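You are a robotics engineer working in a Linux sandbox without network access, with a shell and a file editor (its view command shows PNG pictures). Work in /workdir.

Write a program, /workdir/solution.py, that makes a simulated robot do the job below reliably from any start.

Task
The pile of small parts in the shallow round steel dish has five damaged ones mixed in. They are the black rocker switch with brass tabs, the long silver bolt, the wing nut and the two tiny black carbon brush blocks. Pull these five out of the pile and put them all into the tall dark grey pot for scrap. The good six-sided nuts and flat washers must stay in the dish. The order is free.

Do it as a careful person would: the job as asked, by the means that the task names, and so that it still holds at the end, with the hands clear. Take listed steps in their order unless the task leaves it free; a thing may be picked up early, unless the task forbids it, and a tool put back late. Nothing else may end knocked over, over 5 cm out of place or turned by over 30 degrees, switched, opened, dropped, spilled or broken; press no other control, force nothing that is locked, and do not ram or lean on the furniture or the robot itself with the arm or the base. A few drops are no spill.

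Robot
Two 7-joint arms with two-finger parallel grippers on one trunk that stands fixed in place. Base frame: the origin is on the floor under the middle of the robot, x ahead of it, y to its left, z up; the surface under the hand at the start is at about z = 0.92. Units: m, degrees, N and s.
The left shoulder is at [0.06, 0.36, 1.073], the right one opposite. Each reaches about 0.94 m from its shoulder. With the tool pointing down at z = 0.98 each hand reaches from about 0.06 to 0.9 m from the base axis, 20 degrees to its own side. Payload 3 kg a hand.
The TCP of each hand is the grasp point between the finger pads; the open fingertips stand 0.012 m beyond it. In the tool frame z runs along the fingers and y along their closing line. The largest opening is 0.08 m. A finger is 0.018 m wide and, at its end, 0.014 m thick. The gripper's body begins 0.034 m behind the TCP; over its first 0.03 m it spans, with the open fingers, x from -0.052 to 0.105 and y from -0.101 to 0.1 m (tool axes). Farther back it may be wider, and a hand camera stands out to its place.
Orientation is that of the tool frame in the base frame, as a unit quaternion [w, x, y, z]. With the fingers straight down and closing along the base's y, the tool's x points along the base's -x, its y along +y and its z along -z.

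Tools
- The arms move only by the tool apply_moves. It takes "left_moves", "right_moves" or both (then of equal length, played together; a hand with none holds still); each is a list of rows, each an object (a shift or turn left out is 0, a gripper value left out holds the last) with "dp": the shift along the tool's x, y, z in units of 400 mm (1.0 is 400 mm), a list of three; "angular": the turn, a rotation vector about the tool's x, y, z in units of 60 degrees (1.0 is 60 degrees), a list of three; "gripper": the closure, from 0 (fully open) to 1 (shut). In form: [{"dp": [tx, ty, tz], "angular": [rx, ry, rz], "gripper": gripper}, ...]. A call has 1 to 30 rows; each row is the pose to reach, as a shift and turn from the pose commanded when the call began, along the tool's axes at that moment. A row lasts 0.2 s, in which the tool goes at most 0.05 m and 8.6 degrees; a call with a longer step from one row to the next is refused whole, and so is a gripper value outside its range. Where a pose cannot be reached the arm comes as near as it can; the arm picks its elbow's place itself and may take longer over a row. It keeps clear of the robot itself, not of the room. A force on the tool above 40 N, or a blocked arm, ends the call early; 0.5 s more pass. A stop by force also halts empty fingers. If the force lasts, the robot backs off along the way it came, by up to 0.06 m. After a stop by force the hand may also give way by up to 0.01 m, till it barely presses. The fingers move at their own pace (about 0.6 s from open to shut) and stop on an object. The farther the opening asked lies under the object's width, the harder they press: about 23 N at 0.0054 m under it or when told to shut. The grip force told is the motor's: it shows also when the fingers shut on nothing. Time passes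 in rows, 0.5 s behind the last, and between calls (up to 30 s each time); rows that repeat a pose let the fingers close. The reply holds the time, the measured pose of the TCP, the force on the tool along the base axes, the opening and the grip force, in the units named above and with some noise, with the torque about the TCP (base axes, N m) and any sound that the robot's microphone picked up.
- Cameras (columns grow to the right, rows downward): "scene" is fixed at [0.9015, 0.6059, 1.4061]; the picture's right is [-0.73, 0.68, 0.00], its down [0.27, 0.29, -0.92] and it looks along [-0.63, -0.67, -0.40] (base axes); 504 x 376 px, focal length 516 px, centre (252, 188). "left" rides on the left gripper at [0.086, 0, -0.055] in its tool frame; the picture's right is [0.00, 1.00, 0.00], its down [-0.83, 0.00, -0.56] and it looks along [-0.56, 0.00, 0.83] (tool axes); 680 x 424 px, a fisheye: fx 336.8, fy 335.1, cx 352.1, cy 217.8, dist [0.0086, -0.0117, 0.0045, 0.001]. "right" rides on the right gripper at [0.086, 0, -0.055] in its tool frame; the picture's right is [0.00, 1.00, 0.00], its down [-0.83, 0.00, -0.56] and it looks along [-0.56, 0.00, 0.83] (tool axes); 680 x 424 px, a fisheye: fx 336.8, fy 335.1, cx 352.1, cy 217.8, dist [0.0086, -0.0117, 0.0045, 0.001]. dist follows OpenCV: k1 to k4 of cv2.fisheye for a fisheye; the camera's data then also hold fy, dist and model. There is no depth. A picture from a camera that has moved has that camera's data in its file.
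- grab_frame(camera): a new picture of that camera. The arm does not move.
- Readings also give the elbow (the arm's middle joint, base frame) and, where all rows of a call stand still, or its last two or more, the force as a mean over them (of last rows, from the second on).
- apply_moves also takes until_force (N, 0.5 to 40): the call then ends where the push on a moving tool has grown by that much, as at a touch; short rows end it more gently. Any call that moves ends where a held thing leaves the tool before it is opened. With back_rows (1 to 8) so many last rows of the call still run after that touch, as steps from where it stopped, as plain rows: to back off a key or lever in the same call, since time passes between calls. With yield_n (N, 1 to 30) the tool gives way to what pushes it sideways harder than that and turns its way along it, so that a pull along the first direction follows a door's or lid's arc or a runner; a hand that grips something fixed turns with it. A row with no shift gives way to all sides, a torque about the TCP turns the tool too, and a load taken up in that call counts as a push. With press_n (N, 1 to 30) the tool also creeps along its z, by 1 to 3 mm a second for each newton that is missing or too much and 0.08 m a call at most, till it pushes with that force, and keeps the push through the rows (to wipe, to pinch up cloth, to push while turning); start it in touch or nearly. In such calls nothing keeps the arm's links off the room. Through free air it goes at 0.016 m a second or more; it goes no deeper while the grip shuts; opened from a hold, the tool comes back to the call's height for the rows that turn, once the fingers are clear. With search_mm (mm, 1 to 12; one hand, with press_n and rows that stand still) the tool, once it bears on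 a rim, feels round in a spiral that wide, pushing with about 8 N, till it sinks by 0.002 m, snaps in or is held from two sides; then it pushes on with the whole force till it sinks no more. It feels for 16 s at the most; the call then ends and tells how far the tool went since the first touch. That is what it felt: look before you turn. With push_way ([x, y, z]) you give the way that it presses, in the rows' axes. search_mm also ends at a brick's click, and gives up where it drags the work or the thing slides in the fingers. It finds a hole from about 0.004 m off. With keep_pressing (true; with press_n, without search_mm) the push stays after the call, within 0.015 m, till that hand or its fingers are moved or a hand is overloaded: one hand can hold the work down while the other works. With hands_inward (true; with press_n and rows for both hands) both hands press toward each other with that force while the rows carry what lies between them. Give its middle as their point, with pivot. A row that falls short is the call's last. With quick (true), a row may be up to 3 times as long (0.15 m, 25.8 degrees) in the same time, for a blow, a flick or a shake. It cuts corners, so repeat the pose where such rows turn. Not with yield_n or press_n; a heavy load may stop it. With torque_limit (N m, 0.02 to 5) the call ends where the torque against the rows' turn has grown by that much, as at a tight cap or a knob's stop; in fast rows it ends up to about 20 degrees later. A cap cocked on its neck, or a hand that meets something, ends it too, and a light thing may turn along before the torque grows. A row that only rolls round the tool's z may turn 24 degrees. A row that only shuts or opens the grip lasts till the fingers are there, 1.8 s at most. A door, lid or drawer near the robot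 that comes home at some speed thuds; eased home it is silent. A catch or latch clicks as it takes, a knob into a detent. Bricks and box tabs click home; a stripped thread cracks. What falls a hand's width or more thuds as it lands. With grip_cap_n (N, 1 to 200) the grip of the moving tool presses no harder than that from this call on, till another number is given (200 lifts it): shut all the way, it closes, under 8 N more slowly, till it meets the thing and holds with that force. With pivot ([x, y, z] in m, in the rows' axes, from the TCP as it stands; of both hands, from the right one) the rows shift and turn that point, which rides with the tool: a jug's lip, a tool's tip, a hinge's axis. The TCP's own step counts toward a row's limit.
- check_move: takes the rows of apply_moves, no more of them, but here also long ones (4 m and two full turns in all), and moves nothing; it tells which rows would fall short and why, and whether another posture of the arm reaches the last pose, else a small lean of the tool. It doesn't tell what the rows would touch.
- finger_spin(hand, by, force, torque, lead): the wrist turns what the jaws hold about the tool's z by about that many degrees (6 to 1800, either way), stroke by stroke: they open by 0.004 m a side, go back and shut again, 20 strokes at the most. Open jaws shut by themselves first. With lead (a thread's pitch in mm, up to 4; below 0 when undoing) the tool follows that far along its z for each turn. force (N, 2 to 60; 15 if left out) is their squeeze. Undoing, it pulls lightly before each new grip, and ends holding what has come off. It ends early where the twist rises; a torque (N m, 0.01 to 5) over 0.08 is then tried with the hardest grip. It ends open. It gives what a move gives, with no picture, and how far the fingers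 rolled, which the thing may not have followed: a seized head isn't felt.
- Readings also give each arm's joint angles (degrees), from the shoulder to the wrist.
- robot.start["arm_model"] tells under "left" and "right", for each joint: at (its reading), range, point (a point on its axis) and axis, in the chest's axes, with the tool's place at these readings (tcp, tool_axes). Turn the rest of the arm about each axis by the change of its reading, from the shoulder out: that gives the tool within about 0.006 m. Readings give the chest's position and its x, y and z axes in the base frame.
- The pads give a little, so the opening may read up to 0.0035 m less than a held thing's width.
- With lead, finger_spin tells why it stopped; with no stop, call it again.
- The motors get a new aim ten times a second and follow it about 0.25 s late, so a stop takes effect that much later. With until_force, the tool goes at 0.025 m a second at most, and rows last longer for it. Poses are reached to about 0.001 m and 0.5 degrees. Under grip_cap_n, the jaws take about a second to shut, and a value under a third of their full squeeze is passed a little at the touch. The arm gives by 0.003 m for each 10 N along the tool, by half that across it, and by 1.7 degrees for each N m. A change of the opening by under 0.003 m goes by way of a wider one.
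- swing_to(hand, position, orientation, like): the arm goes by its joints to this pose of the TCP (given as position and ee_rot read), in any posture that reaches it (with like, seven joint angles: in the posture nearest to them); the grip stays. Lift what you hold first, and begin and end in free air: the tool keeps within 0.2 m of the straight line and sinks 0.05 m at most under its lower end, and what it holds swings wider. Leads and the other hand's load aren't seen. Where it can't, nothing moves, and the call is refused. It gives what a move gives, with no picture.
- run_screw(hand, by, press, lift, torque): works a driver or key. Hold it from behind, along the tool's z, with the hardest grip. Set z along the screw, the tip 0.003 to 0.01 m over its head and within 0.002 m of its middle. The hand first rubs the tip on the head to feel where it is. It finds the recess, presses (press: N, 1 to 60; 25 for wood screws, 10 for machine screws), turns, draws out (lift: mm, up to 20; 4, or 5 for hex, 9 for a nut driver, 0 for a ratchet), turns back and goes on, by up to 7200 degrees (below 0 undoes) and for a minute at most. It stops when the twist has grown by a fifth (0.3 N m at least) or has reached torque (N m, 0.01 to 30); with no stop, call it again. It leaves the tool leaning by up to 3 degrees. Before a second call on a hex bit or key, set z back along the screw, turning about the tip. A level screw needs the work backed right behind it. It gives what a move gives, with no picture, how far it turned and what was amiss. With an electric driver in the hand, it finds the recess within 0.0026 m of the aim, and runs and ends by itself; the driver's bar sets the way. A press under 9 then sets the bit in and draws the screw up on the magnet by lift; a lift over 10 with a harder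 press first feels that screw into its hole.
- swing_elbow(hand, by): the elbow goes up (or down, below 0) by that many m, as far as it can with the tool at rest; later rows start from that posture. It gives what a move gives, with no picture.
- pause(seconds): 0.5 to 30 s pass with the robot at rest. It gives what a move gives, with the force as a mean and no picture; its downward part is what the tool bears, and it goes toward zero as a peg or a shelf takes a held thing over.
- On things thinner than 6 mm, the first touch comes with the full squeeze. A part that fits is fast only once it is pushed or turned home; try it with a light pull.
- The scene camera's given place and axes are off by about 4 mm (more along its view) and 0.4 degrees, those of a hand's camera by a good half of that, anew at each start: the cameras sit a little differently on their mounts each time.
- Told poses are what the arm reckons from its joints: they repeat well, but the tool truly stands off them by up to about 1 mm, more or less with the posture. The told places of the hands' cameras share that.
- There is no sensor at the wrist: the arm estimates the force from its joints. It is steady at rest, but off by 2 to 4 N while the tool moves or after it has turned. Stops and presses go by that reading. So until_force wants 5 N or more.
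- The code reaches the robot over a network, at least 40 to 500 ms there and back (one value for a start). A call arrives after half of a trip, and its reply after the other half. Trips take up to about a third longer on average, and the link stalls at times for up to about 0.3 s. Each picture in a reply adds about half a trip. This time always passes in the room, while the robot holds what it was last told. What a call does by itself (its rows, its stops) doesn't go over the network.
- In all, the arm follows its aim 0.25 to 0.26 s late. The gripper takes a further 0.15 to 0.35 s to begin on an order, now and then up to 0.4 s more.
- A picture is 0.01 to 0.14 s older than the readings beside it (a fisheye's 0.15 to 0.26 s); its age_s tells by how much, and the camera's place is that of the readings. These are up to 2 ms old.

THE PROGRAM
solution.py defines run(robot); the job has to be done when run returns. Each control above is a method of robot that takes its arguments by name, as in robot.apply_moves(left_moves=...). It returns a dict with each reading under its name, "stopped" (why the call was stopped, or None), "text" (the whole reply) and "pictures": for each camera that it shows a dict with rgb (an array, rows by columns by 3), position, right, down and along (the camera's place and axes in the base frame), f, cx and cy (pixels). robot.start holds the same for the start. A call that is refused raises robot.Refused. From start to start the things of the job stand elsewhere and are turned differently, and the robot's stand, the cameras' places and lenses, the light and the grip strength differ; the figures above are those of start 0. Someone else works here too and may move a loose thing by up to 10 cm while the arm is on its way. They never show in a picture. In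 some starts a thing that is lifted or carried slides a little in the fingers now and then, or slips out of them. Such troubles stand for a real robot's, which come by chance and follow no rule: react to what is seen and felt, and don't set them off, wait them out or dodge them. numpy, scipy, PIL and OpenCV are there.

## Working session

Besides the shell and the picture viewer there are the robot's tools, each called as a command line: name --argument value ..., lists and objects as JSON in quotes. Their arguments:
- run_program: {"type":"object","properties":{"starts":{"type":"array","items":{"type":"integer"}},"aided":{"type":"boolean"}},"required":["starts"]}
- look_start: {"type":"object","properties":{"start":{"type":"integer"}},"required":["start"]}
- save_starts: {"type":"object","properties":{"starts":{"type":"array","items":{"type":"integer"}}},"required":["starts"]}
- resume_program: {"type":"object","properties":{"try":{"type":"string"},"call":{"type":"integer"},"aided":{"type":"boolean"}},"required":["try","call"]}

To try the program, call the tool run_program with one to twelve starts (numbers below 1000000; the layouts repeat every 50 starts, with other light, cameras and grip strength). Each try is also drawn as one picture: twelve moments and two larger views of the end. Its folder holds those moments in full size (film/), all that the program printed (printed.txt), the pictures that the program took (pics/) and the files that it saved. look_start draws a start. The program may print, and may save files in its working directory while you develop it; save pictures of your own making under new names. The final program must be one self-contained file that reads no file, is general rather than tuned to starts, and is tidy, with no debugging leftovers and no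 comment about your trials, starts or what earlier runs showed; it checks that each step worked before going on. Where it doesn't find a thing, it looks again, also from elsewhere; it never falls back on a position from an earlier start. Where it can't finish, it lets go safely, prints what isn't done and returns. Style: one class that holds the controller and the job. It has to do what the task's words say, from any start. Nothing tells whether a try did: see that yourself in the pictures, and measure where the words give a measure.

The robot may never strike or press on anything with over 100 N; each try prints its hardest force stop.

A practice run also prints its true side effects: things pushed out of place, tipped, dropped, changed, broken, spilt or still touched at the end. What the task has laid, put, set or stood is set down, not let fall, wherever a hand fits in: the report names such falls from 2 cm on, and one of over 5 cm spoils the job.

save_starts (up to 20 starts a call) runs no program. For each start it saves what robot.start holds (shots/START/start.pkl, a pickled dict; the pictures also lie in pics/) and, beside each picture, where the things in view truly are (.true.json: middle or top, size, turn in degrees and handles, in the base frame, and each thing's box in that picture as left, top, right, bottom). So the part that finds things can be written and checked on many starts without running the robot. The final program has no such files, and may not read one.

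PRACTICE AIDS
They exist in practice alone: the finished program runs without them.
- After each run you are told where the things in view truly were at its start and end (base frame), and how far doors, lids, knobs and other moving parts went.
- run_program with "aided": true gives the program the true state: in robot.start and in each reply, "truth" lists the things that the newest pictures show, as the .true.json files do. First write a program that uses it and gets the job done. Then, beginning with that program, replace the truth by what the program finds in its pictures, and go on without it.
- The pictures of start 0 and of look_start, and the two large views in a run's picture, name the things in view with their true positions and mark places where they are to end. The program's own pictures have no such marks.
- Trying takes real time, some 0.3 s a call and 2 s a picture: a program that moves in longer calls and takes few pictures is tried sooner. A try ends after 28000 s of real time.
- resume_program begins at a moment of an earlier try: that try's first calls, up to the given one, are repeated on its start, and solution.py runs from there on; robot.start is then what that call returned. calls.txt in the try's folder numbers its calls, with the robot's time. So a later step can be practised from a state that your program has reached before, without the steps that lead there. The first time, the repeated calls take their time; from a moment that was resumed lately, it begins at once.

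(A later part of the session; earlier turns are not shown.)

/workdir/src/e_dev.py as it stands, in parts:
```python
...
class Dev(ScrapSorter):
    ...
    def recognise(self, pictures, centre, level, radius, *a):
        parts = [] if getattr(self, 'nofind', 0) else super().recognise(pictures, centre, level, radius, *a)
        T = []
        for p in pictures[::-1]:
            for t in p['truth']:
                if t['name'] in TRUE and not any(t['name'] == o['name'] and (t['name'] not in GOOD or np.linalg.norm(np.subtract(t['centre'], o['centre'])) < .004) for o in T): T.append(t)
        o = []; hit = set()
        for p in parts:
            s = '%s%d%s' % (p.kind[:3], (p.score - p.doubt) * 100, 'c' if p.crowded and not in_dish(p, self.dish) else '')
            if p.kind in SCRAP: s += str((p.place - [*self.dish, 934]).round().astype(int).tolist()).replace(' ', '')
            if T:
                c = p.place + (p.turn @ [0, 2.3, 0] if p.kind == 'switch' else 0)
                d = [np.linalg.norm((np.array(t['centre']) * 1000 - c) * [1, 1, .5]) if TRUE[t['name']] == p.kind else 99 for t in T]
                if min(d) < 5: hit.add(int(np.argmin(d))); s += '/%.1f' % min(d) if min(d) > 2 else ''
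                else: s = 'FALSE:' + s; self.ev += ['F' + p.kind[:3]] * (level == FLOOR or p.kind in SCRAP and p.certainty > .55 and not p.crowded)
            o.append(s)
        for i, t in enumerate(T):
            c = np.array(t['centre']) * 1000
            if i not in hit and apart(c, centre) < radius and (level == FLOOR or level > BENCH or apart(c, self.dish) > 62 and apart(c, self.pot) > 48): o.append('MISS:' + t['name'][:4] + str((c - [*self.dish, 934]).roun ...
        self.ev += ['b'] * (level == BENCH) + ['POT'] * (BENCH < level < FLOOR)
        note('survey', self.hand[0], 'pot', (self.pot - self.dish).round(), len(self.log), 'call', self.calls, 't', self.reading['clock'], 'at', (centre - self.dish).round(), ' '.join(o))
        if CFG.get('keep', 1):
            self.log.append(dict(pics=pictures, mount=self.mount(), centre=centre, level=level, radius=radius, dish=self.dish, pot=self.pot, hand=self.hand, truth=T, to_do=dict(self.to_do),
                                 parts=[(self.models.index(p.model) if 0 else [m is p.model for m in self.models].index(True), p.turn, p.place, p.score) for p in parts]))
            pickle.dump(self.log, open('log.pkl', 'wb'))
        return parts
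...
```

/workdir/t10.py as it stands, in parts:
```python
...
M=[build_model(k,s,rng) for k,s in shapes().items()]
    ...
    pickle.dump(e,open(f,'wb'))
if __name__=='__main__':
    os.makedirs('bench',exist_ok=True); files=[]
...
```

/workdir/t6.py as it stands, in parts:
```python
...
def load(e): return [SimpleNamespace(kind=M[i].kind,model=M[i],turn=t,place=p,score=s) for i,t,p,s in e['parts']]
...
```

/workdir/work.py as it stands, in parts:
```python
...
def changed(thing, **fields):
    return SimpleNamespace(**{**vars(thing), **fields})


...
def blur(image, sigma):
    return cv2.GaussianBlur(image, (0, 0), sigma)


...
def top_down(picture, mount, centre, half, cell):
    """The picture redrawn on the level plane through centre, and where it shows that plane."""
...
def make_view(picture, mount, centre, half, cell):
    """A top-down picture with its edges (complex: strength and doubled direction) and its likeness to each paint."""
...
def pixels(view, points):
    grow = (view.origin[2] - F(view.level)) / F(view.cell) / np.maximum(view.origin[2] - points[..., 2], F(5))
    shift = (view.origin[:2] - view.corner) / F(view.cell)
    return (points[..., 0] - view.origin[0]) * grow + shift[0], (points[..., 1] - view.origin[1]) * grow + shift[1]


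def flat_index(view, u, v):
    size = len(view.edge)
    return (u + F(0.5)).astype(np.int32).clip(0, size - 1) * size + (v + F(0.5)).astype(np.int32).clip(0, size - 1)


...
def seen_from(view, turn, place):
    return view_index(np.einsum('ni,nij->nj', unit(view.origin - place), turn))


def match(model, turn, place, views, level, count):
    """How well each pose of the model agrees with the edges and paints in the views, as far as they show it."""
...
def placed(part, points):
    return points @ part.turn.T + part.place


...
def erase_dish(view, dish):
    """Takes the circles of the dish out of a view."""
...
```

```bash
cd /workdir; sed -i "s/\['F' + p.kind\[:3\]\] \* (level/['F' + p.kind[:3]] * bool(level/" src/e_dev.py; grep -v "see \|press" runs/021_start4/notes.txt | cut -c1-260
```

```text
survey l pot [ 11. 152.] 0 call 23 t 36.1 at [0. 0.] swi48[-16,-30,7] was78 was69 was66 bru40[-28,33,8] win46[-48,0,9] nut51 bol38[48,2,7] nut50 nut46 bru29[-34,-27,7]
   plan switch   0.48 at [-18.2 -37.7  12.3] ang [-90.  14.  -0.] op 23.3 sl 0.03 w 17.4/17.4 | hold 0.29 entry 0.06
   plan brush    0.26 at [-27.9  34.2   7.9] ang [-90.  20.  -0.] op 13.0 sl -0.07 w 6.0/6.0 | hold 0.06 lean 0.08
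   plan wing nut 0.69 at [-44.5   8.6  11. ] ang [-80.   4. -10.] op 10.1 sl -0.40 w 3.0/3.6 | hold 0.36 entry 0.10 fit 0.07 ground 0.06 lean 0.06
   plan bolt     1.48 at [ 33.8 -21.1   4.5] ang [-158.    2.   -2.] op 13.6 sl 0.28 w 6.2/7.4 | hold 0.68 entry 0.13 fit 0.13 push 0.06 bulk 0.40
   plan brush    1.02 at [-29.1 -23.   13.8] ang [-178.   25.    1.] op 16.1 sl 0.01 w 3.4/7.1 | hold 0.49 fit 0.35 lean 0.12
   shut 2.1 at [-44.7   8.5  11.5] F [-1.0, 1.4, -0.9]
  pick wing nut 0.69 OK 2.1 call 33
  injected drop at [-25.  57.]
survey l pot [ 11. 152.] 1 call 49 t 97.7 at [0. 0.] swi46[-16,-30,7] was77 was68 was62 nut52 nut48 win40[-18,47,7] nut47 bol34[48,2,8] FALSE:bru23[-38,-23,8] bru11[-45,-27,8]/3.3 MISS:worn[-32, -26, 7]
   plan switch   0.47 at [-18.1 -38.   12.5] ang [-90.  17.   0.] op 23.6 sl 0.01 w 17.4/17.4 | hold 0.25 entry 0.05 lean 0.05
   plan wing nut 2.42 at [-13.2  41.8   7. ] ang [-50.  10.   9.] op 27.5 sl 0.00 w 8.0/11.0 | hold 1.72 entry 0.11 fit 0.31 push 0.05 bulk 0.06 ground 0.11
   plan bolt     1.45 at [ 32.8 -21.2   5.9] ang [-157.    6.   -3.] op 13.9 sl 0.30 w 6.2/7.0 | hold 0.82 entry 0.15 fit 0.09 push 0.05 bulk 0.26
   plan brush    0.78 at [-39.4 -22.1  14.3] ang [ 0. 24. -7.] op 15.3 sl 0.03 w 3.8/4.0 | hold 0.49 others 0.09 lean 0.12
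   plan wing nut 1.95 at [-22.1  47.1  13.1] ang [-66.   6.   8.] op 0.0 sl 0.00 WAY [ -0. -12.] [2.8 3.4 4.7 5.3 5.2 3.9 2.5 1.9 1.5 1.4 1.4 1.9] | 
   plan wing nut 2.68 at [-33.1 145.3  66. ] ang [-81.   0.   0.] op 26.0 sl 0.00 WAY [-21.  36.] [3.2 2.4 2.3 2.4 2.2 2.2 inf inf inf inf inf inf] | 
  SHOVE dish [93.  14.1]
  drag wing nut call 59
survey l pot [ 95. 132.] 2 call 87 t 179.4 at [0. 0.] swi45[-16,-30,7] was74 was71 was62 nut55 bru36[-43,-27,4] nut50 bol36[48,2,7] nut48 win40[-18,47,7] MISS:worn[-32, -26, 7]
   plan switch   0.30 at [-18.3 -11.7   9.7] ang [-90.   4.   0.] op 25.1 sl 0.00 w 17.4/17.4 | hold 0.21
   plan brush    1.00 at [-36.6 -21.    4.7] ang [-177.   16.    3.] op 17.1 sl 0.08 w 7.8/8.3 | hold 0.14 entry 0.33 fit 0.06 others 0.26 ground 0.08 lean 0.06
   plan bolt     1.43 at [ 33.1 -22.6   5.4] ang [-156.    5.   -2.] op 12.0 sl 0.32 w 6.2/7.1 | hold 0.83 entry 0.11 fit 0.09 bulk 0.28
   plan wing nut 2.82 at [-12.5  45.4  15.3] ang [134.  22. -20.] op 14.5 sl -0.10 w 8.0/10.6 | hold 1.89 entry 0.29 fit 0.27 ground 0.09 rims 0.05 lean 0.18 arm 0.05
   plan bolt     0.78 at [42.6  1.4 11.9] ang [-78.  -5.   1.] op 0.0 sl -0.01 WAY [-10.   6.] [3.  2.3 1.4 1.4 0.4 0.2 0.2 0.2 0.5 2.3 2.8 3.5] | 
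  drag bolt call 96
survey l pot [ 95. 132.] 3 call 109 t 241.1 at [0. 0.] swi44[-16,-30,7] was76 was71 was66 nut54 bol40[45,7,7] nut49 win40[-18,47,7] nut46 bru30[-43,-27,4] MISS:worn[-32, -26, 7]
   plan switch   0.30 at [-18.4 -12.    9.7] ang [-90.   3.   0.] op 25.0 sl 0.00 w 17.4/17.4 | hold 0.19
   plan bolt     0.63 at [42.1  6.9  7.8] ang [-89.  16.   5.] op 14.7 sl 0.11 w 9.2/9.7 | hold 0.20 entry 0.12 fit 0.06 ground 0.09 lean 0.07
   plan wing nut 3.07 at [-12.   41.5  13.7] ang [167.  12. -10.] op 13.1 sl 0.02 w 8.0/8.3 | hold 2.23 entry 0.46 push 0.25 lean 0.05
   plan brush    0.96 at [-36.1 -23.    5.9] ang [  3. -22.  -5.] op 14.7 sl 0.14 w 7.8/8.3 | hold 0.17 entry 0.20 fit 0.06 others 0.28 ground 0.09 lean 0.11
   shut 8.0 at [41.5  7.6  7.9] F [3.3, -0.2, 0.4]
  pick bolt 0.63 OK 8.0 call 120
  deliver True call 129
survey l pot [ 96. 132.] 4 call 141 t 313.1 at [0. 0.] swi45[-16,-30,7] was76 was65 was63 nut56 nut49 win40[-18,47,7] bru31[-43,-27,4] nut45 MISS:worn[-32, -26, 7]
   plan switch   0.30 at [-18.1 -12.1   9.1] ang [-89.   2.   1.] op 24.9 sl -0.01 w 17.4/17.5 | hold 0.19
   plan wing nut 3.02 at [-10.9  43.   12.8] ang [-28.  -9.  14.] op 14.3 sl 0.38 w 8.0/8.4 | hold 2.15 entry 0.49 fit 0.05 push 0.13 lean 0.09
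   plan brush    0.96 at [-36.3 -21.5   4.8] ang [-177.   16.    3.] op 16.7 sl 0.05 w 7.8/8.2 | hold 0.15 entry 0.25 fit 0.06 others 0.31 ground 0.08 lean 0.06
   plan wing nut 0.87 at [-12.4  49.   13.2] ang [-88.  11.  -3.] op 0.0 sl 0.00 WAY [ -0. -12.] [3.  2.9 1.4 3.3 1.4 1.3 2.3 1.2 0.5 0.3 0.3 1. ] | 
  drag wing nut call 151
survey l pot [ 96. 132.] 5 call 165 t 375.6 at [0. 0.] swi43[-16,-30,7] was75 was63 was62 nut53 win43[-18,44,6] nut51 bru32[-43,-27,4] nut43 MISS:worn[-32, -26, 7]
   plan switch   0.30 at [-18.1 -11.7   9.9] ang [-90.   4.   0.] op 25.1 sl -0.00 w 17.4/17.4 | hold 0.20
   plan wing nut 1.22 at [-7.4 41.5 11.5] ang [-30. -18.  11.] op 16.3 sl 0.22 w 8.0/10.3 | hold 0.63 entry 0.12 fit 0.23 ground 0.07 lean 0.11
   plan brush    0.94 at [-36.2 -23.4   4.8] ang [  3. -16.  -4.] op 13.4 sl -0.02 w 7.8/8.4 | hold 0.14 entry 0.22 fit 0.07 others 0.30 ground 0.11 lean 0.05
   STOP call 171 t 403.6 stopped in row 11 (left hand): the force on the tool changed by as much as was asked; the  [452.2 -62.  961.8] op 0.0248
   short [ 0.1  0.4  5.7 -0.1 -0.1 -0.1] [13.5, 16.9, 36.0, 116.4, -15.6, 54.3, -31.3]
  pick switch 0.30 FAILED call 172
survey l pot [ 96. 133.] 6 call 185 t 425.6 at [0. 0.] swi46[-16,-30,7] was79 was68 was64 nut54 win42[-19,44,6] nut49 bru32[-43,-27,4] nut42 MISS:worn[-32, -27, 7]
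   plan switch   0.41 at [-18.2 -22.2  11.5] ang [-90. -14.   4.] op 25.7 sl 0.00 w 17.4/17.7 | hold 0.25
   plan wing nut 1.23 at [-6.5 42.7 11.8] ang [-26. -14.  11.] op 14.3 sl 0.14 w 8.0/9.4 | hold 0.73 entry 0.12 fit 0.15 ground 0.10 lean 0.07
   plan brush    1.02 at [-36.4 -23.8   5.9] ang [-177.   21.    6.] op 13.0 sl -0.11 w 7.8/8.6 | hold 0.24 entry 0.21 fit 0.09 others 0.23 ground 0.12 lean 0.10
   plan wing nut 1.03 at [-17.9  44.3  16.6] ang [ 0. -1.  0.] op 0.0 sl -0.00 WAY [ -0. -12.] [0.9 1.9 3.7 3.8 2.6 2.7 1.3 0.6 0.4 0.4 0.5 0.6] | contact 0.09
  drag wing nut call 194
survey l pot [ 96. 133.] 7 call 207 t 480.2 at [0. 0.] swi45[-16,-30,7] was75 was68 was62 win48[-18,36,6] nut54 nut50 bru30[-43,-27,3] nut45 MISS:worn[-32, -27, 7]
   plan switch   0.41 at [-18.1 -23.2  11.6] ang [-90. -15.   3.] op 25.1 sl -0.01 w 17.4/17.7 | hold 0.25 lean 0.05
   plan wing nut 0.45 at [-11.4  37.8  11.4] ang [-16. -14.   9.] op 17.9 sl -0.01 w 8.0/8.8 | hold 0.26 fit 0.09 lean 0.06
   plan brush    1.08 at [-36.3 -23.7   4.7] ang [  3. -18.  -4.] op 13.3 sl -0.11 w 7.8/8.6 | hold 0.16 entry 0.20 fit 0.09 others 0.27 ground 0.20 rims 0.05 lean 0.08
   shut 7.7 at [-11.2  38.1  11.7] F [1.6, 0.1, -0.7]
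   STOP call 218 t 515.0 stopped in row 3 (left hand): the held thing left the tool; the commanded pose is now the  [455.7 -13.  996.3] op 0.0
   short [ -0.6   0.2 -55.1   0.    0.    0. ] [-4.0, 3.1, 50.7, 130.0, -26.3, 43.7, 50.9]
  pick wing nut 0.45 FAILED call 225
survey l pot [ 95. 133.] 8 call 237 t 542.1 at [0. 0.] swi45[-16,-30,7] was73 was68 was59 win45[-22,32,6] nut51 nut48 bru31[-43,-27,4] nut45 MISS:worn[-32, -27, 7]
   plan switch   0.41 at [-18.  -23.4  11.9] ang [-90. -15.   4.] op 25.3 sl 0.01 w 17.4/17.7 | hold 0.24 lean 0.05
   plan wing nut 0.37 at [-19.4  35.3   9.6] ang [-14.  -3.  12.] op 18.5 sl 0.01 w 8.0/8.9 | hold 0.17 fit 0.10
   plan brush    0.98 at [-35.8 -23.3   4.2] ang [-176.   18.    1.] op 13.6 sl -0.01 w 7.8/8.3 | hold 0.09 entry 0.24 fit 0.06 others 0.35 ground 0.12 lean 0.06
   shut 7.7 at [-19.2  35.6  10.4] F [-0.7, 0.0, 0.9]
   STOP call 248 t 577.2 stopped in row 1 (left hand): the held thing left the tool; the commanded pose is now the  [449.5 -16.9 980.1] op 0.0
   short [ -0.2  -0.3 -65.6   0.    0.1  -0. ] [-13.2, 15.8, 63.0, 121.8, -30.4, 59.3, 53.6]
  pick wing nut 0.37 FAILED call 254
survey l pot [ 95. 133.] 9 call 266 t 602.5 at [0. 0.] swi44[-16,-30,7] was75 was67 was61 win45[-22,31,6] nut50 nut50 nut44 bru27[-43,-28,3] MISS:worn[-32, -27, 7]
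   plan switch   0.41 at [-18.1 -23.1  11.6] ang [-90. -15.   4.] op 25.6 sl -0.01 w 17.4/17.7 | hold 0.24 lean 0.05
   plan wing nut 0.36 at [-25.9  35.8   9.7] ang [-12.   7.  10.] op 15.2 sl 0.01 w 8.0/8.7 | hold 0.12 fit 0.07
   plan brush    1.08 at [-36.  -21.8   4. ] ang [  4. -19.   0.] op 16.6 sl 0.00 w 7.8/8.4 | hold 0.12 entry 0.27 fit 0.07 others 0.32 ground 0.14 rims 0.05 lean 0.07
   shut 7.7 at [-25.5  36.5  10. ] F [-0.3, 0.3, 0.4]
  pick wing nut 0.36 OK 7.7 call 277
  deliver True call 286
survey l pot [ 95. 132.] 10 call 298 t 672.5 at [0. 0.] swi47[-16,-30,7] was75 was71 was64 nut56 nut50 nut45 bru29[-43,-27,3] MISS:worn[-32, -27, 7]
   plan switch   0.41 at [-18.2 -23.   11.6] ang [-90. -15.   2.] op 25.2 sl 0.01 w 17.4/17.6 | hold 0.26
   plan brush    1.12 at [-37.1 -23.2   5.6] ang [-177.   15.    7.] op 13.6 sl 0.01 w 7.8/8.5 | hold 0.37 entry 0.27 fit 0.07 others 0.21 ground 0.11 lean 0.05
   STOP call 305 t 700.2 stopped in row 10 (left hand): the force on the tool changed by as much as was asked; the  [451.4 -69.  961.7] op 0.0248
   short [-0.1  0.8  4.2 -0.2 -0.1  0.1] [-27.9, 35.1, 75.9, 126.1, -41.8, 38.6, -16.3]
  pick switch 0.41 FAILED call 306
survey l pot [ 95. 132.] 11 call 320 t 723.2 at [0. 0.] swi47[-16,-30,7] was74 was69 was60 nut54 nut47 bru30[-43,-27,3] nut45 MISS:worn[-31, -28, 7]
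   plan switch   0.43 at [-17.7 -32.4  11. ] ang [-89.   0.   9.] op 25.0 sl 0.00 w 17.4/17.4 | hold 0.31
   plan brush    1.03 at [-36.1 -23.7   4.3] ang [  3. -17.  -3.] op 12.9 sl -0.13 w 7.8/8.5 | hold 0.15 entry 0.21 fit 0.08 others 0.30 ground 0.16 lean 0.07
   STOP call 327 t 751.2 stopped in row 10 (left hand): the force on the tool changed by as much as was asked; the  [449.6 -82.5 963.1] op 0.0248
   short [-1.1 -0.2  5.9 -0.1 -0.2 -0.2] [-15.7, 33.5, 71.5, 118.0, -48.7, 55.4, -7.9]
  pick switch 0.43 FAILED call 328
survey l pot [ 95. 132.] 12 call 341 t 772.9 at [0. 0.] swi46[-16,-30,7] was72 was69 was61 nut55 bru31[-43,-27,3] nut47 nut43 MISS:worn[-31, -28, 7]
   plan switch   0.57 at [-17.9 -17.5  10.1] ang [-89. -11.   5.] op 26.0 sl 0.00 w 17.4/17.8 | hold 0.27 fit 0.05 tried 0.14
   plan brush    0.99 at [-36.2 -23.1   4.1] ang [  3. -17.  -1.] op 13.5 sl -0.02 w 7.8/8.4 | hold 0.13 entry 0.27 fit 0.07 others 0.26 ground 0.15 lean 0.06
   STOP call 349 t 803.1 stopped in row 11 (left hand): the force on the tool changed by as much as was asked; the  [451.3 -62.7 960.9] op 0.0259
   short [ 0.1  2.2  4.8 -0.2 -0.2  0.1] [-25.2, 28.0, 72.7, 127.2, -38.2, 37.1, -16.7]
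  pick switch 0.57 FAILED call 350
survey l pot [ 95. 132.] 13 call 363 t 825.4 at [0. 0.] swi43[-16,-30,7] was75 was71 was62 nut54 nut52 nut48 bru31[-43,-27,3] MISS:worn[-31, -28, 7]
   plan switch   0.56 at [-18.  -38.   11.9] ang [-90.  15.   0.] op 23.3 sl -0.01 w 17.4/17.4 | hold 0.28 entry 0.06 tried 0.07
   plan brush    0.99 at [-36.1 -23.1   4.5] ang [-177.   17.    0.] op 13.1 sl 0.05 w 7.8/8.2 | hold 0.13 entry 0.28 fit 0.05 others 0.34 ground 0.08 lean 0.06
   plan brush    0.73 at [-41.4 -21.    6.5] ang [-179.    0.   -2.] op 0.0 sl -0.01 WAY [-6. 10.] [1.2 0.8 0.5 0.4 0.2 0.5 1.2 1.9 2.2 2.3 2.4 2.9] | 
   STOP call 369 t 848.2 stopped in row 10 (left hand): the force on the tool changed by as much as was asked; the  [428.5 -71.3 961. ] op 0.0
   short [-0.4  0.2  8.2 -0.2  0.1 -0.2] [-21.1, 48.1, 81.9, 116.2, -53.6, 69.6, -95.0]
  drag brush call 370
survey l pot [ 95. 132.] 14 call 383 t 868.2 at [0. 0.] swi43[-16,-30,7] was72 was67 was61 nut55 nut52 nut47 bru30[-43,-27,3] MISS:worn[-31, -28, 7]
   plan switch   0.56 at [-17.4 -37.8  12.2] ang [-90.  15.  -0.] op 24.7 sl 0.01 w 17.4/17.4 | hold 0.28 entry 0.06 tried 0.08
   plan brush    0.99 at [-35.9 -23.5   3.9] ang [-176.   18.   -1.] op 12.7 sl 0.00 w 7.8/8.2 | hold 0.09 entry 0.27 fit 0.05 others 0.29 ground 0.12 rims 0.05 lean 0.06
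   plan brush    0.82 at [-43.6 -13.2   6.2] ang [-179.    0.    0.] op 0.0 sl 0.00 WAY [-6. 10.] [1.5 0.9 0.5 0.4 0.2 0.5 1.3 2.  2.2 2.5 2.6 2.8] | contact 0.12
  drag brush call 393
survey l pot [ 95. 132.] 15 call 406 t 925.3 at [0. 0.] swi47[-16,-30,7] was74 was70 was63 nut55 bru38[-47,-18,3] nut48 nut44 bru17[-31,-28,7]
   plan switch   0.57 at [-17.6 -37.9  11.9] ang [-90.  17.   1.] op 24.2 sl 0.03 w 17.4/17.5 | hold 0.24 entry 0.06 lean 0.06 tried 0.08
   plan brush    1.13 at [-47.  -15.9   4.8] ang [-170.   -5.    9.] op 14.1 sl 0.09 w 7.8/8.9 | hold 0.55 entry 0.07 fit 0.11 others 0.10 ground 0.10 tried 0.15
   shut 16.8 at [-17.4 -38.3  11.5] F [-0.6, -0.1, -1.0]
  pick switch 0.57 OK 16.8 call 417
  deliver True call 426
survey l pot [ 95. 133.] 16 call 438 t 994.4 at [0. 0.] was75 was68 was62 bru40[-47,-19,3] nut54 nut53 nut52 bru31[-31,-28,7]
   plan brush    1.15 at [-49.4 -14.9   5.2] ang [10. 19. -5.] op 14.8 sl -0.40 w 7.8/9.1 | hold 0.31 entry 0.12 fit 0.13 others 0.20 ground 0.19 lean 0.11
   plan brush    0.35 at [-31.  -22.2   9. ] ang [-91.   4.   1.] op 15.4 sl -0.00 w 3.8/3.8 | hold 0.31
   shut 3.8 at [-30.9 -22.6   9.2] F [0.2, 0.0, -0.8]
  pick brush 0.35 OK 3.8 call 447
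  deliver True call 456
survey l pot [ 95. 133.] 17 call 468 t 1060.9 at [0. 0.] was73 was69 was61 bru41[-47,-19,3] nut54 nut52 nut48
   plan brush    0.19 at [-38.7 -15.2   1.7] ang [-176.    0.   -0.] op 15.7 sl 0.00 w 7.8/7.8 | hold 0.08
   shut 6.6 at [-39.1 -15.7   2.6] F [-1.2, -1.3, -2.2]
  pick brush 0.19 OK 6.6 call 477
  deliver True call 486
survey l pot [ 95. 132.] 18 call 498 t 1121.8 at [0. 0.] was72 was69 was63 nut56 nut53 nut49
```

```bash
cd /workdir; grep  "survey\|pick\|drop\|SHOVE\|drag" runs/021_start41/notes.txt | cut -c1-230
```

```text
survey l pot [-169.  187.] 0 call 23 t 37.4 at [0. 0.] swi42[-16,-30,7] was76 was68 was61 bru36[-28,33,8] win42[-48,0,9] nut48 nut45 nut43 bru23[-34,-27,7] bol19[48,2,8]
  pick wing nut 0.57 OK 2.2 call 33
  injected drop at [-134.  160.]
survey l pot [-169.  187.] 1 call 49 t 101.2 at [0. 0.] swi43[-16,-30,7] was71 was67 was59 bru36[-28,33,8] nut50 nut42 nut41 bru24[-34,-27,7] bol16[48,2,7]
  SHOVE dish [ 14.4 -57.7]
  pick brush 0.16 FAILED call 59
survey l pot [-169.  186.] 2 call 87 t 179.3 at [0. 0.] swi40[-16,-30,7] was71 was69 was61 bru37[-28,33,8] nut49 nut43 nut43 bru24[-34,-26,7] bol19[48,2,7]
  pick brush 0.16 OK 5.0 call 97
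survey l pot [-169.  187.] 3 call 118 t 249.8 at [0. 0.] swi42[-16,-30,7] was73 was66 was57 nut45 nut45 nut42 bru21[-34,-26,7] bol21[48,2,7]
  pick switch 0.49 OK 16.7 call 127
survey l pot [-168.  187.] 4 call 148 t 321.5 at [0. 0.] was74 was65 was60 nut50 nut47 bru30[-34,-26,7] nut42 bol20[48,2,7]
  pick brush 0.22 OK 5.0 call 157
survey l pot [-168.  187.] 5 call 178 t 390.8 at [0. 0.] was75 was67 was59 nut47 nut47 nut45 bol20[48,2,7]
survey l pot [-168.  187.] 6 call 190 t 420.8 at [-134.  161.] 
survey l pot [-168.  187.] 7 call 202 t 448.7 at [-19. -38.] was60 was54 nut47 nut46 nut45 FALSE:bru29[-7,-73,30] bol32[48,1,7] FALSE:bru24[-1,-73,31]
survey l pot [-168.  187.] 8 call 214 t 474.4 at [38. 61.] was66 was62 was52 nut49
survey l pot [-168.  187.] 9 call 226 t 504.4 at [-77.  61.] win39[-48,124,-8]
survey l pot [-168.  187.] 10 call 238 t 530.9 at [-48. 124.] win40[-48,125,-8]
  pick wing nut 0.52 OK 7.7 call 248
survey l pot [-168.  187.] 11 call 269 t 598.6 at [0. 0.] was75 was67 was60 nut50 nut47 nut44 bol19[48,2,7]
survey l pot [-168.  187.] 12 call 281 t 628.1 at [-48. 125.] 
survey l pot [-168.  187.] 13 call 293 t 656.4 at [10. 25.] was66 was64 was61 nut49 nut44 nut43 FALSE:bru27[1,74,26] FALSE:bru23[9,73,28] bol26[48,2,7]
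survey l pot [-168.  187.] 14 call 305 t 683.9 at [-163.  125.] swi22[-166,177,-3]
survey l pot [-168.  187.] 15 call 317 t 710.4 at [-105.  224.] bru30[-164,210,-5]
survey l pot [-168.  187.] 16 call 329 t 739.1 at [0. 0.] was75 was66 was58 nut49 nut47 nut44 bol19[48,2,8]
survey l pot [-168.  187.] 17 call 341 t 767.9 at [-48. -75.] nut51 nut41
survey l pot [-168.  187.] 18 call 353 t 796.0 at [-105.   25.] 
survey l pot [-168.  187.] 19 call 365 t 824.9 at [ 67. -75.] was54 nut45 bol16[49,2,9]
survey l pot [-168.  187.] 20 call 377 t 849.5 at [ 67. 125.] 
survey l pot [-168.  187.] 21 call 393 t 882.8 at [-168.  187.] swi24[-166,177,-2] win30[-151,166,-3] MISS:worn[-168, 191, 7] MISS:used[-164, 210, -4]
survey l pot [-168.  187.] 22 call 405 t 910.8 at [0. 0.] was76 was67 was61 nut51 nut48 nut44 bol20[48,2,7]
  drag bolt call 414
survey l pot [-168.  187.] 23 call 427 t 970.5 at [0. 0.] was73 was62 nut51 nut49 nut42 was42 bol16[40,-5,8]
  pick bolt 0.16 OK 8.4 call 436
survey l pot [-169.  187.] 24 call 457 t 1039.7 at [0. 0.] was73 was65 was60 nut51 nut51 nut45
```

```bash
cd /workdir; cat t7.py; for s in 1 4 5 9 11 13 17 22 27 33 38 41; do grep -m1 "^survey" runs/021_start$s/notes.txt | sed 's/\[[-0-9,]*\]//g' | cut -c30-200; done
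```

```text
import pickle,sys
from work import *
rows=[]
for f,k in [a.split(':') for a in sys.argv[1:]]:
    e=pickle.load(open(f'runs/{f}/log.pkl','rb'))[int(k)]
    ims=[]
    for p in e['pics']:
        im,seen=top_down(p,e['mount'],[*e['centre'],e['level']+4],80,.55)
        im=(im*(0.5+0.5*seen[...,None])).clip(0,255).astype(np.uint8)[::-1,::-1]
        ims.append(im)
    rows.append(np.hstack(ims))
cv2.imwrite('v/t7.png',np.vstack(rows)[...,::-1])
call 23 t 41.1 at [0. 0.] swi43 was75 was70 was64 bru40 win46 nut53 bol37 nut49 nut46 bru26
ll 23 t 36.1 at [0. 0.] swi48 was78 was69 was66 bru40 win46 nut51 bol38 nut50 nut46 bru29
ll 23 t 33.0 at [0. 0.] swi45 was78 was68 was64 bru37 win44 nut50 nut48 nut47 bru25 bol28
ll 23 t 33.4 at [0. 0.] swi45 was75 was71 was67 bru36 win44 nut51 nut48 nut45 bru26 bol30
ll 23 t 32.3 at [0. 0.] swi44 was71 was64 win43 bru35 nut50 nut47 bol33 nut45 bru24 was77
call 23 t 34.9 at [0. 0.] swi45 was73 was70 bru38 win45 nut50 nut48 bol35 nut47 bru25 was62
ll 23 t 34.3 at [0. 0.] swi45 was76 was68 was64 bru40 nut55 win43 nut49 nut49 bol32 bru27
call 23 t 33.5 at [0. 0.] swi49 was77 was70 was67 bru40 nut54 win45 nut51 bol38 nut48 bru27
ll 23 t 30.7 at [0. 0.] swi40 was77 was64 was61 win45 bru36 nut52 nut49 bol33 nut44 bru22
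ll 23 t 34.9 at [0. 0.] swi44 was75 was69 was62 win46 bru38 nut51 nut49 bol34 nut45 bru26
ll 23 t 32.9 at [0. 0.] swi48 was76 was66 was62 bru40 win45 nut51 nut49 nut47 bol33 bru25
call 23 t 37.4 at [0. 0.] swi42 was76 was68 was61 bru36 win42 nut48 nut45 nut43 bru23 bol19
```

```bash
cd /workdir; export OMP_NUM_THREADS=1 OPENBLAS_NUM_THREADS=1; python3 t7.py 021_start41:5 021_start41:13 021_start41:23 021_start22:0
```

```text
(no output)
```

View /workdir/v/t7.png

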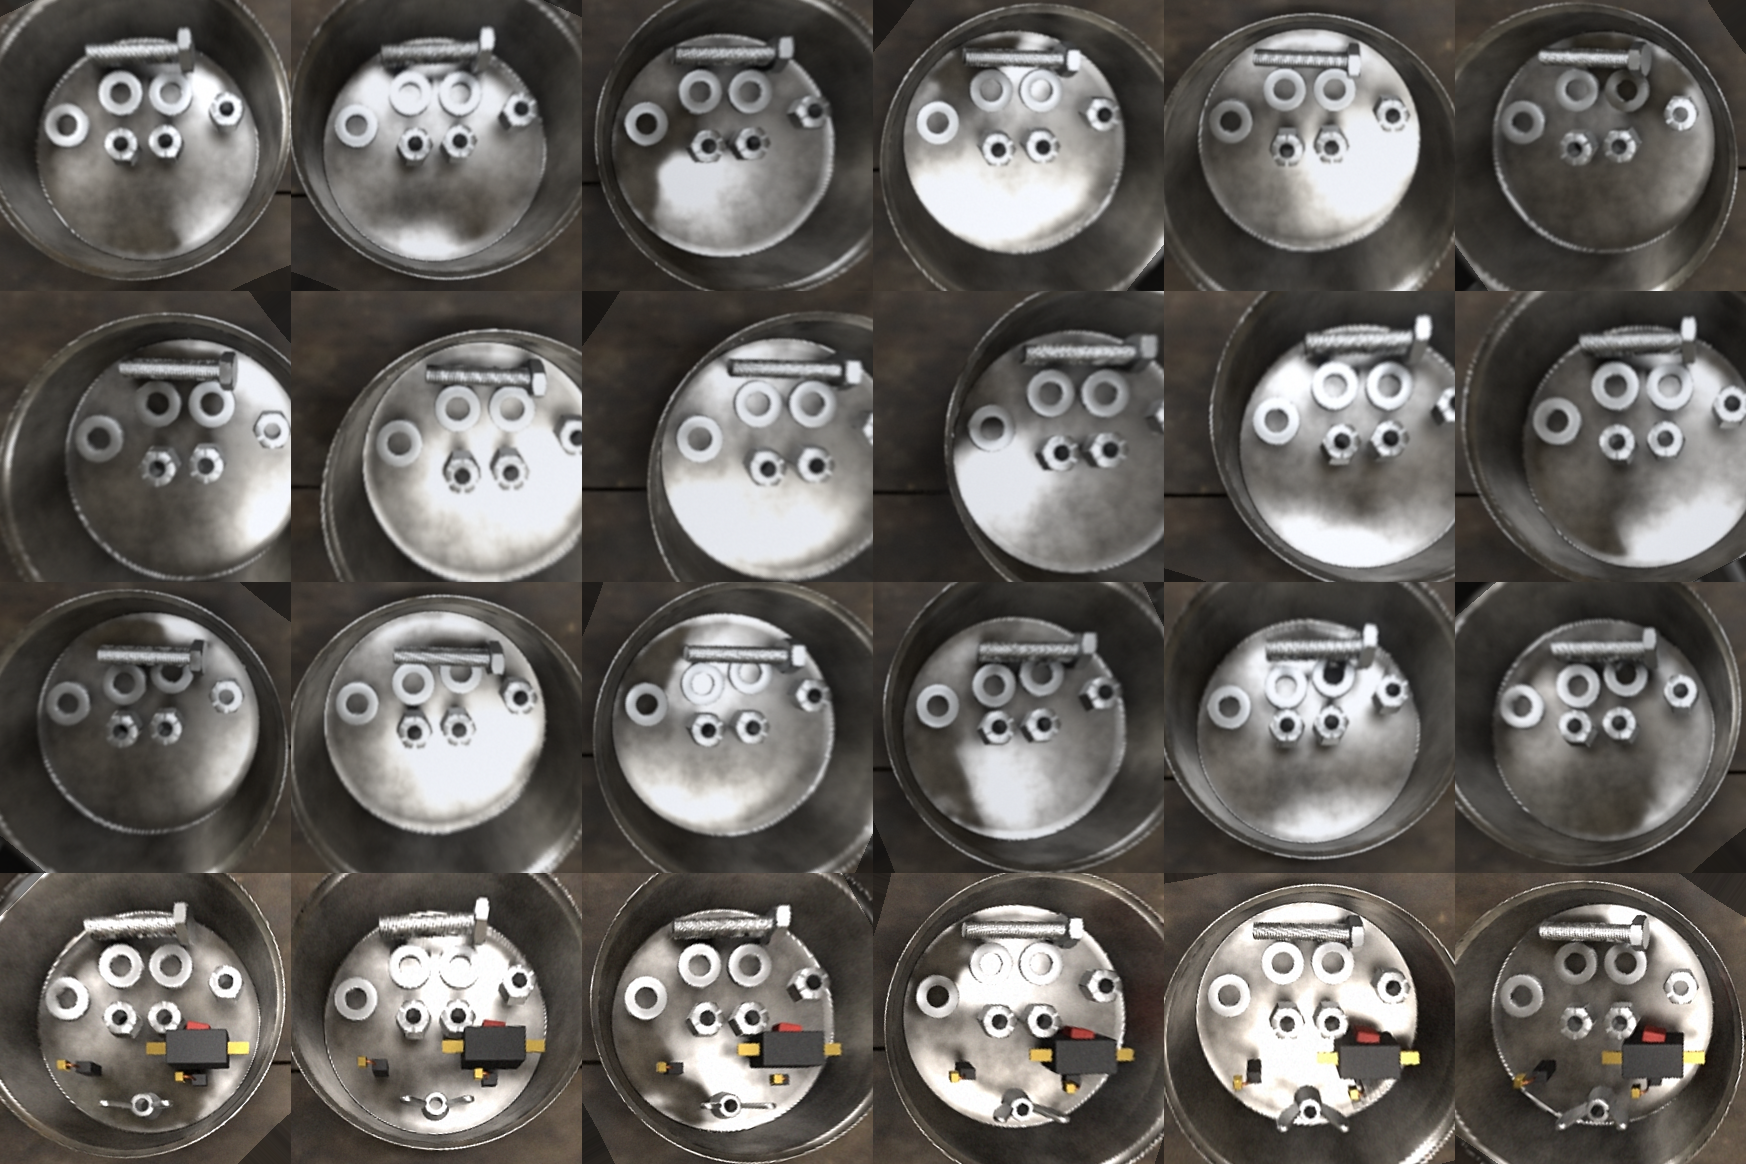

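```bash
cd /workdir; export OMP_NUM_THREADS=1 OPENBLAS_NUM_THREADS=1; cat > t13.py <<'E'
from t10 import *
def doit(f):
    try: L=pickle.load(open(f,'rb'))
    except Exception: return ''
    if not isinstance(L,list) or not isinstance(L[0],dict) or 'parts' not in L[0] or 'level' not in L[0]: return ''
    out=[]
    E=[e for e in L if e['level']==934 and any(M[q[0]].kind=='bolt' for q in e['parts'])]
    for e in E[:1]+E[1:][-1:]:
        i,t,p,s=[q for q in e['parts'] if M[q[0]].kind=='bolt'][0]
        part=SimpleNamespace(kind='bolt',model=M[i],turn=t,place=p)
        views=[make_view(pc,e['mount'],[*e['centre'],e['level']+6],90,.4) for pc in e['pics']]
        for v in views: erase_dish(v,e['dish'])
        ed=match(changed(M[i],patches=None),t[None],p[None],views,1,96)[0]; tot=match(M[i],t[None],p[None],views,1,96)[0]
        raw=[];ref=[];ref2=[]
        for pc,v in zip(e['pics'],views):
            im,seen=top_down(pc,e['mount'],[*e['centre'],e['level']+6],90,.4); g=im.mean(-1)
            en=blur(np.abs(g-blur(g,1.5)),2.5); en2=blur(np.abs(blur(g,1.5)-blur(g,4)),2.5)
            side=seen_from(v,t[None],p[None])[0]; idx=flat_index(v,*pixels(v,placed(part,M[i].patches[side])))
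            raw.append(en.ravel()[idx].mean()); ref.append(np.percentile(en[seen],95)); ref2.append(np.percentile(en2[seen],95))
        out.append('s%.2f tot%.2f edge%.2f raw%.1f p95 %.1f/%.1f'%(s,tot,ed,np.mean(raw),np.mean(ref),np.mean(ref2)))
    return f.split('/')[1]+' '+' | '.join(out)
if __name__=='__main__':
    with Pool(2) as p:
        for r in p.map(doit,sorted(glob.glob('runs/01[89]*/log.pkl')+glob.glob('runs/02*/log.pkl'))): 
            if r: print(r)
E
python3 t13.py
```

```text
018_start1 s0.37 tot0.37 edge0.32 raw10.0 p95 12.7/22.0 | s0.38 tot0.38 edge0.32 raw10.2 p95 12.4/21.0
018_start11 s0.34 tot0.35 edge0.33 raw7.4 p95 10.1/20.6
018_start20 s0.35 tot0.36 edge0.32 raw8.9 p95 11.8/21.5 | s0.36 tot0.37 edge0.32 raw9.4 p95 11.6/21.0
018_start22 s0.41 tot0.40 edge0.33 raw12.8 p95 16.2/24.9 | s0.42 tot0.42 edge0.36 raw13.0 p95 15.5/23.6
018_start27 s0.37 tot0.39 edge0.35 raw8.2 p95 11.1/21.7 | s0.38 tot0.39 edge0.36 raw8.2 p95 10.9/21.0
018_start33 s0.36 tot0.35 edge0.30 raw9.4 p95 12.2/22.6 | s0.33 tot0.34 edge0.31 raw9.3 p95 11.9/21.9
018_start36 s0.34 tot0.35 edge0.32 raw9.9 p95 12.9/22.3 | s0.34 tot0.37 edge0.34 raw9.5 p95 12.2/20.9
018_start4 s0.39 tot0.39 edge0.32 raw10.1 p95 12.7/22.5 | s0.38 tot0.40 edge0.34 raw10.5 p95 12.2/21.3
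018_start47 s0.38 tot0.38 edge0.33 raw11.0 p95 14.4/24.9 | s0.38 tot0.39 edge0.33 raw11.5 p95 13.9/23.6
018_start48 s0.39 tot0.40 edge0.33 raw10.4 p95 14.0/24.1 | s0.39 tot0.38 edge0.33 raw10.8 p95 13.3/22.7
018_start7 s0.35 tot0.36 edge0.32 raw9.0 p95 11.0/19.4 | s0.34 tot0.35 edge0.31 raw9.2 p95 10.2/18.1
018_start9 s0.30 tot0.31 edge0.31 raw7.2 p95 9.7/20.2 | s0.32 tot0.33 edge0.31 raw7.4 p95 9.2/19.2
019_start14 s0.37 tot0.38 edge0.32 raw9.7 p95 12.0/21.6 | s0.38 tot0.41 edge0.34 raw10.0 p95 12.0/21.6
019_start2 s0.28 tot0.30 edge0.32 raw6.6 p95 8.7/20.1 | s0.29 tot0.32 edge0.34 raw6.3 p95 8.3/19.2
019_start21 s0.37 tot0.37 edge0.34 raw8.2 p95 10.6/21.5 | s0.34 tot0.36 edge0.33 raw7.4 p95 10.0/20.5
019_start32 s0.36 tot0.37 edge0.31 raw10.0 p95 12.6/21.0 | s0.37 tot0.40 edge0.33 raw9.7 p95 12.5/20.7
019_start38 s0.33 tot0.34 edge0.31 raw8.2 p95 11.7/22.3 | s0.37 tot0.40 edge0.36 raw7.9 p95 10.7/20.7
019_start5 s0.29 tot0.30 edge0.31 raw7.3 p95 10.1/22.0 | s0.34 tot0.38 edge0.35 raw7.3 p95 9.5/21.0
019_start7 s0.33 tot0.35 edge0.32 raw8.6 p95 10.4/18.5 | s0.30 tot0.35 edge0.29 raw8.7 p95 10.3/18.2
019_start8 s0.28 tot0.28 edge0.32 raw6.3 p95 9.1/20.0 | s0.28 tot0.35 edge0.34 raw6.9 p95 9.0/19.7
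020_start18 s0.37 tot0.37 edge0.32 raw9.0 p95 11.7/20.9 | s0.37 tot0.39 edge0.34 raw8.8 p95 10.9/19.0
020_start24 s0.35 tot0.35 edge0.31 raw9.8 p95 13.1/23.3 | s0.43 tot0.42 edge0.35 raw9.2 p95 11.6/20.9
020_start3 s0.38 tot0.38 edge0.34 raw10.7 p95 13.5/22.9 | s0.40 tot0.44 edge0.36 raw11.0 p95 13.0/21.6
020_start30 s0.24 tot0.25 edge0.30 raw6.1 p95 8.5/19.8 | s0.20 tot0.28 edge0.33 raw6.0 p95 7.7/17.7
020_start44 s0.35 tot0.37 edge0.32 raw9.1 p95 11.7/21.8 | s0.40 tot0.38 edge0.33 raw8.9 p95 10.8/19.9
020_start46 s0.40 tot0.41 edge0.36 raw12.9 p95 16.0/24.4 | s0.42 tot0.42 edge0.36 raw11.6 p95 14.4/22.0
021_start1 s0.38 tot0.39 edge0.33 raw10.0 p95 12.7/21.9 | s0.38 tot0.40 edge0.33 raw10.0 p95 12.1/20.6
021_start11 s0.34 tot0.34 edge0.32 raw7.4 p95 10.0/20.5 | s0.30 tot0.32 edge0.32 raw7.1 p95 9.7/19.8
021_start13 s0.36 tot0.35 edge0.32 raw8.7 p95 11.4/21.6 | s0.42 tot0.43 edge0.37 raw9.0 p95 11.0/20.8
021_start17 s0.33 tot0.34 edge0.33 raw8.2 p95 11.2/21.7 | s0.35 tot0.37 edge0.34 raw8.3 p95 10.8/20.8
021_start22 s0.39 tot0.41 edge0.35 raw12.2 p95 16.0/24.8 | s0.43 tot0.43 edge0.33 raw12.3 p95 15.5/23.9
021_start27 s0.34 tot0.34 edge0.30 raw8.4 p95 11.3/22.1 | s0.35 tot0.36 edge0.32 raw8.1 p95 10.6/20.7
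021_start33 s0.34 tot0.34 edge0.30 raw9.3 p95 12.3/22.6 | s0.41 tot0.40 edge0.33 raw9.6 p95 12.2/22.2
021_start38 s0.34 tot0.35 edge0.32 raw8.4 p95 11.7/22.4 | s0.35 tot0.37 edge0.32 raw8.2 p95 11.1/21.2
021_start4 s0.39 tot0.38 edge0.32 raw10.1 p95 12.7/22.5 | s0.40 tot0.41 edge0.37 raw9.1 p95 12.7/22.4
021_start41 s0.20 tot0.19 edge0.28 raw5.4 p95 7.3/17.5 | s0.17 tot0.23 edge0.30 raw5.5 p95 6.9/16.6
021_start5 s0.28 tot0.31 edge0.31 raw7.2 p95 10.0/22.0 | s0.34 tot0.37 edge0.36 raw7.0 p95 9.5/20.8
021_start9 s0.30 tot0.32 edge0.32 raw7.1 p95 9.7/20.2 | s0.35 tot0.36 edge0.34 raw7.5 p95 10.2/21.1
```

```bash
cd /workdir; for s in 5 13; do echo == $s; grep  "pick\|drop\|SHOVE\|drag\|STOP\|slide" runs/021_start$s/notes.txt | cut -c1-170 | head -4;  grep "survey" runs/021_start$s/notes.txt | grep -v "at \[0. 0.\]" | sed 's/was[0-9]* //g; s/nut[0-9]* //g' | cut -c1-200; done; for s in 9 11 22 27 1; do echo == $s; tail -4 runs/021_start$s/notes.txt | cut -c1-200; done; grep -A22 "at \[ *[-0-9.]* *[-0-9.]*\] .*win" runs/021_start1/notes.txt | grep -v see | tail -22 | cut -c1-220
```

```text
== 5
  pick wing nut 0.62 OK 2.0 call 33
   STOP call 35 t 71.9 stopped in row 11 (left hand): the held thing left the tool; the commanded pose is now the [ 561.7  192.5 1056.5] op 0.0
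  injected drop at [ 93. 245.]
  pick brush 0.16 OK 4.8 call 60
survey l pot [143. 286.] 7 call 213 t 434.6 at [ 92. 242.] bru27c[139,268,-6]
survey l pot [143. 286.] 8 call 225 t 460.9 at [-23.  43.] FALSE:bru22[17,72,27] was37
survey l pot [143. 286.] 9 call 237 t 486.2 at [ 34. -57.] FALSE:bru24[17,-73,28] FALSE:bru22[-14,-72,30] FALSE:was22
survey l pot [143. 286.] 10 call 249 t 511.3 at [92. 43.] was36
survey l pot [143. 286.] 12 call 273 t 558.1 at [-23. 242.] FALSE:was22
survey l pot [143. 286.] 13 call 285 t 583.6 at [207. 242.] FALSE:was22
survey l pot [143. 286.] 14 call 297 t 607.4 at [149. 143.] 
survey l pot [143. 286.] 15 call 309 t 631.8 at [ 34. 143.] win36[64,138,-8]
== 13
  pick wing nut 0.72 OK 1.8 call 33
  pick brush 0.15 OK 4.8 call 64
  injected drop at [-66.  72.]
  drag bolt call 90
survey l pot [-144.  138.] 7 call 211 t 459.3 at [-67.  71.] FALSE:bru18[-75,1,24]
survey l pot [-144.  138.] 8 call 223 t 486.6 at [ -9. -28.] FALSE:bru22[-5,-74,28] FALSE:bru22[-44,-59,28]
survey l pot [-144.  138.] 9 call 235 t 512.0 at [48. 71.] FALSE:bru22[-13,73,27]
survey l pot [-144.  138.] 10 call 247 t 536.9 at [-182.   71.] swi38c[-153,127,-3]
survey l pot [-144.  138.] 12 call 271 t 593.5 at [ -9. 171.] bru27[-72,154,-8] FALSE:was22
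survey l pot [-144.  138.] 13 call 283 t 618.2 at [-72. 154.] bru37[-123,118,-7] bru29[-72,154,-8] win31c[-136,147,-1]
survey l pot [-146.   96.] 15 call 320 t 702.3 at [-72. 154.] bru32[-72,154,-8] FALSE:was22
== 9
   see pot 1 [464.1 125.5] 0.53 err [ 1.1 -0.5]
  deliver True call 185
   see dish 6 [521.2 -50. ] 0.61 err [ 1.2 -0. ]
survey l pot [-57. 176.] 6 call 197 t 408.2 at [0. 0.] was77 was69 was60 nut51 nut50 nut49
== 11
   see dish 6 [470.    0.3] 0.52 err [-0.   0.3]
survey l pot [-51. 149.] 12 call 292 t 601.5 at [0. 0.] was77 was65 was56 nut52 nut48 nut48
survey l pot [-51. 149.] 13 call 304 t 625.4 at [-143.  100.] 
survey l pot [-51. 149.] 14 call 316 t 650.4 at [ 87. 100.] 
== 22
   see pot 1 [329.  131.5] 0.54 err [-0.   0.5]
  deliver True call 221
   see dish 6 [470.5 -50.3] 0.61 err [ 0.5 -0.3]
survey l pot [-142.  182.] 7 call 233 t 490.1 at [0. 0.] was80 was68 was66 nut56 nut56 nut50
== 27
   see pot 1 [336.9  50.7] 0.59 err [-0.1  0.7]
  deliver True call 187
   see dish 6 [470.  -50.5] 0.49 err [-0.  -0.5]
survey l pot [-133.  101.] 6 call 199 t 400.0 at [0. 0.] was76 was70 was57 nut53 nut53 nut49
== 1
   see pot 1 [350.7 255.4] 0.54 err [ 0.7 -0.6]
  deliver True call 281
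   see dish 6 [520.5 -49.9] 0.64 err [0.5 0.1]
survey l pot [-170.  306.] 12 call 293 t 720.7 at [0. 0.] was76 was70 was64 nut56 nut53 nut50
survey l pot [-172.  301.] 1 call 49 t 109.4 at [0. 0.] swi43[-16,-30,7] was76 was70 was64 bru40[-28,33,8] nut52 bol40[48,2,7] nut48 nut46 bru26[-34,-27,7]
   plan switch   0.49 at [-17.9  -9.2   8.9] ang [-96.   1.  -0.] op 25.8 sl 0.02 w 17.4/17.8 | hold 0.31 fit 0.06 others 0.07
   plan brush    0.16 at [-28.1  25.6   7.4] ang [-90. -11.   2.] op 15.5 sl 0.01 w 6.0/6.1 | hold 0.07
   plan bolt     1.53 at [ 34.  -22.    6.8] ang [-158.    9.   -7.] op 12.5 sl 0.26 w 6.2/6.8 | hold 0.91 entry 0.16 fit 0.07 bulk 0.26 lean 0.05
   plan brush    0.89 at [-39.7 -22.9  10.2] ang [180.  -5.   6.] op 13.4 sl 0.06 w 3.4/7.2 | hold 0.37 fit 0.37 others 0.05
   shut 4.8 at [-27.8  25.6   7.5] F [0.8, 0.0, -0.1]
  pick brush 0.16 OK 4.8 call 59
  deliver True call 68
--
survey l pot [-170.  306.] 7 call 204 t 503.8 at [-124.  264.] win43[-140,215,-4]
survey l pot [-170.  306.] 8 call 216 t 531.8 at [-140.  215.] win41[-140,215,-4]
   plan wing nut 0.52 at [-142.1  211.8   -3.1] ang [-125.   20.    0.] op 23.3 sl -0.01 w 14.6/15.7 | hold 0.27 fit 0.11 lean 0.08
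   shut 0.0 at [-141.8  212.3   -2.9] F [-1.0, -0.3, 0.2]
  pick wing nut 0.52 FAILED call 226
survey l pot [-170.  306.] 9 call 239 t 590.1 at [0. 0.] was76 was70 was63 nut55 nut54 nut50
survey l pot [-170.  306.] 10 call 251 t 622.1 at [-140.  215.] win41[-198,172,-8]
survey l pot [-170.  306.] 11 call 263 t 650.0 at [-198.  172.] win46[-198,171,-8]
   plan wing nut 0.41 at [-199.6  179.    -1.9] ang [-106.   23.  -12.] op 17.8 sl -0.01 w 8.0/8.5 | hold 0.19 fit 0.07 lean 0.13
   shut 7.4 at [-200.6  179.1   -1.5] F [-1.8, 1.2, 0.1]
  pick wing nut 0.41 OK 7.4 call 273
  deliver True call 281
survey l pot [-170.  306.] 12 call 293 t 720.7 at [0. 0.] was76 was70 was64 nut56 nut53 nut50
```

```bash
cd /workdir; python3 - <<'E'
import glob,re
for f in sorted(glob.glob('runs/*/notes.txt')):
    L=open(f).read().split('\n'); last=None
    for i,l in enumerate(L):
        if 'left the tool' in l:
            prev=[x for x in L[max(0,i-3):i] if 'pick' in x and 'OK' in x]
            nxt=[x for x in L[i:i+4] if 'pick' in x and 'FAILED' in x]
            n=sum('pick' in x and 'OK' in x for x in L[:i])
            print(f.split('/')[1], n, (prev or nxt or ['?'])[-1].strip(), '|', re.sub(r'stopped in|\(left hand\).*now the','',l).strip()[5:100])
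print(len(glob.glob('runs/*/notes.txt')))
E
```

```text
009_start12 0 ? | .5 STOP  row 3  measured one [0.4886, -0.0661, 1.0647] 0.0  0.0014, 1.0]]
009_start12 0 ? |   measured one
009_start8 0 ? | 4 STOP  row 2  measured one [0.5624, 0.0013, 1.0612] 0.0 0.001, 1.0]]
009_start8 0 ? |   measured one
017_start0 3 pick brush 0.89 OK 7.3 call 120 | call 122 t 243.9  row 7  measured one [ 517.4   43.  1054.3 -178.5   18.5    0.5]
018_start7 1 pick wing nut 0.61 OK 2.0 call 36 | call 38 t 85.0  row 18 (right hand): the held thing left the tool; the commanded pose is now th
019_start21 1 pick wing nut 0.66 OK 2.1 call 33 | call 35 t 68.0  row 11  [ 295.4   73.4 1055.8] op 0.0
019_start7 5 ? | call 335 t 761.8  row 1   [668.2  17.3 966.4] op 0.0
020_start46 1 pick wing nut 0.66 OK 1.7 call 33 | call 35 t 73.5  row 15  [ 312.9  249.5 1055.5] op 0.0
021_start4 2 ? | call 218 t 515.0  row 3   [455.7 -13.  996.3] op 0.0
021_start4 2 ? | call 248 t 577.2  row 1   [449.5 -16.9 980.1] op 0.0
021_start5 1 pick wing nut 0.62 OK 2.0 call 33 | call 35 t 71.9  row 11  [ 561.7  192.5 1056.5] op 0.0
46
```

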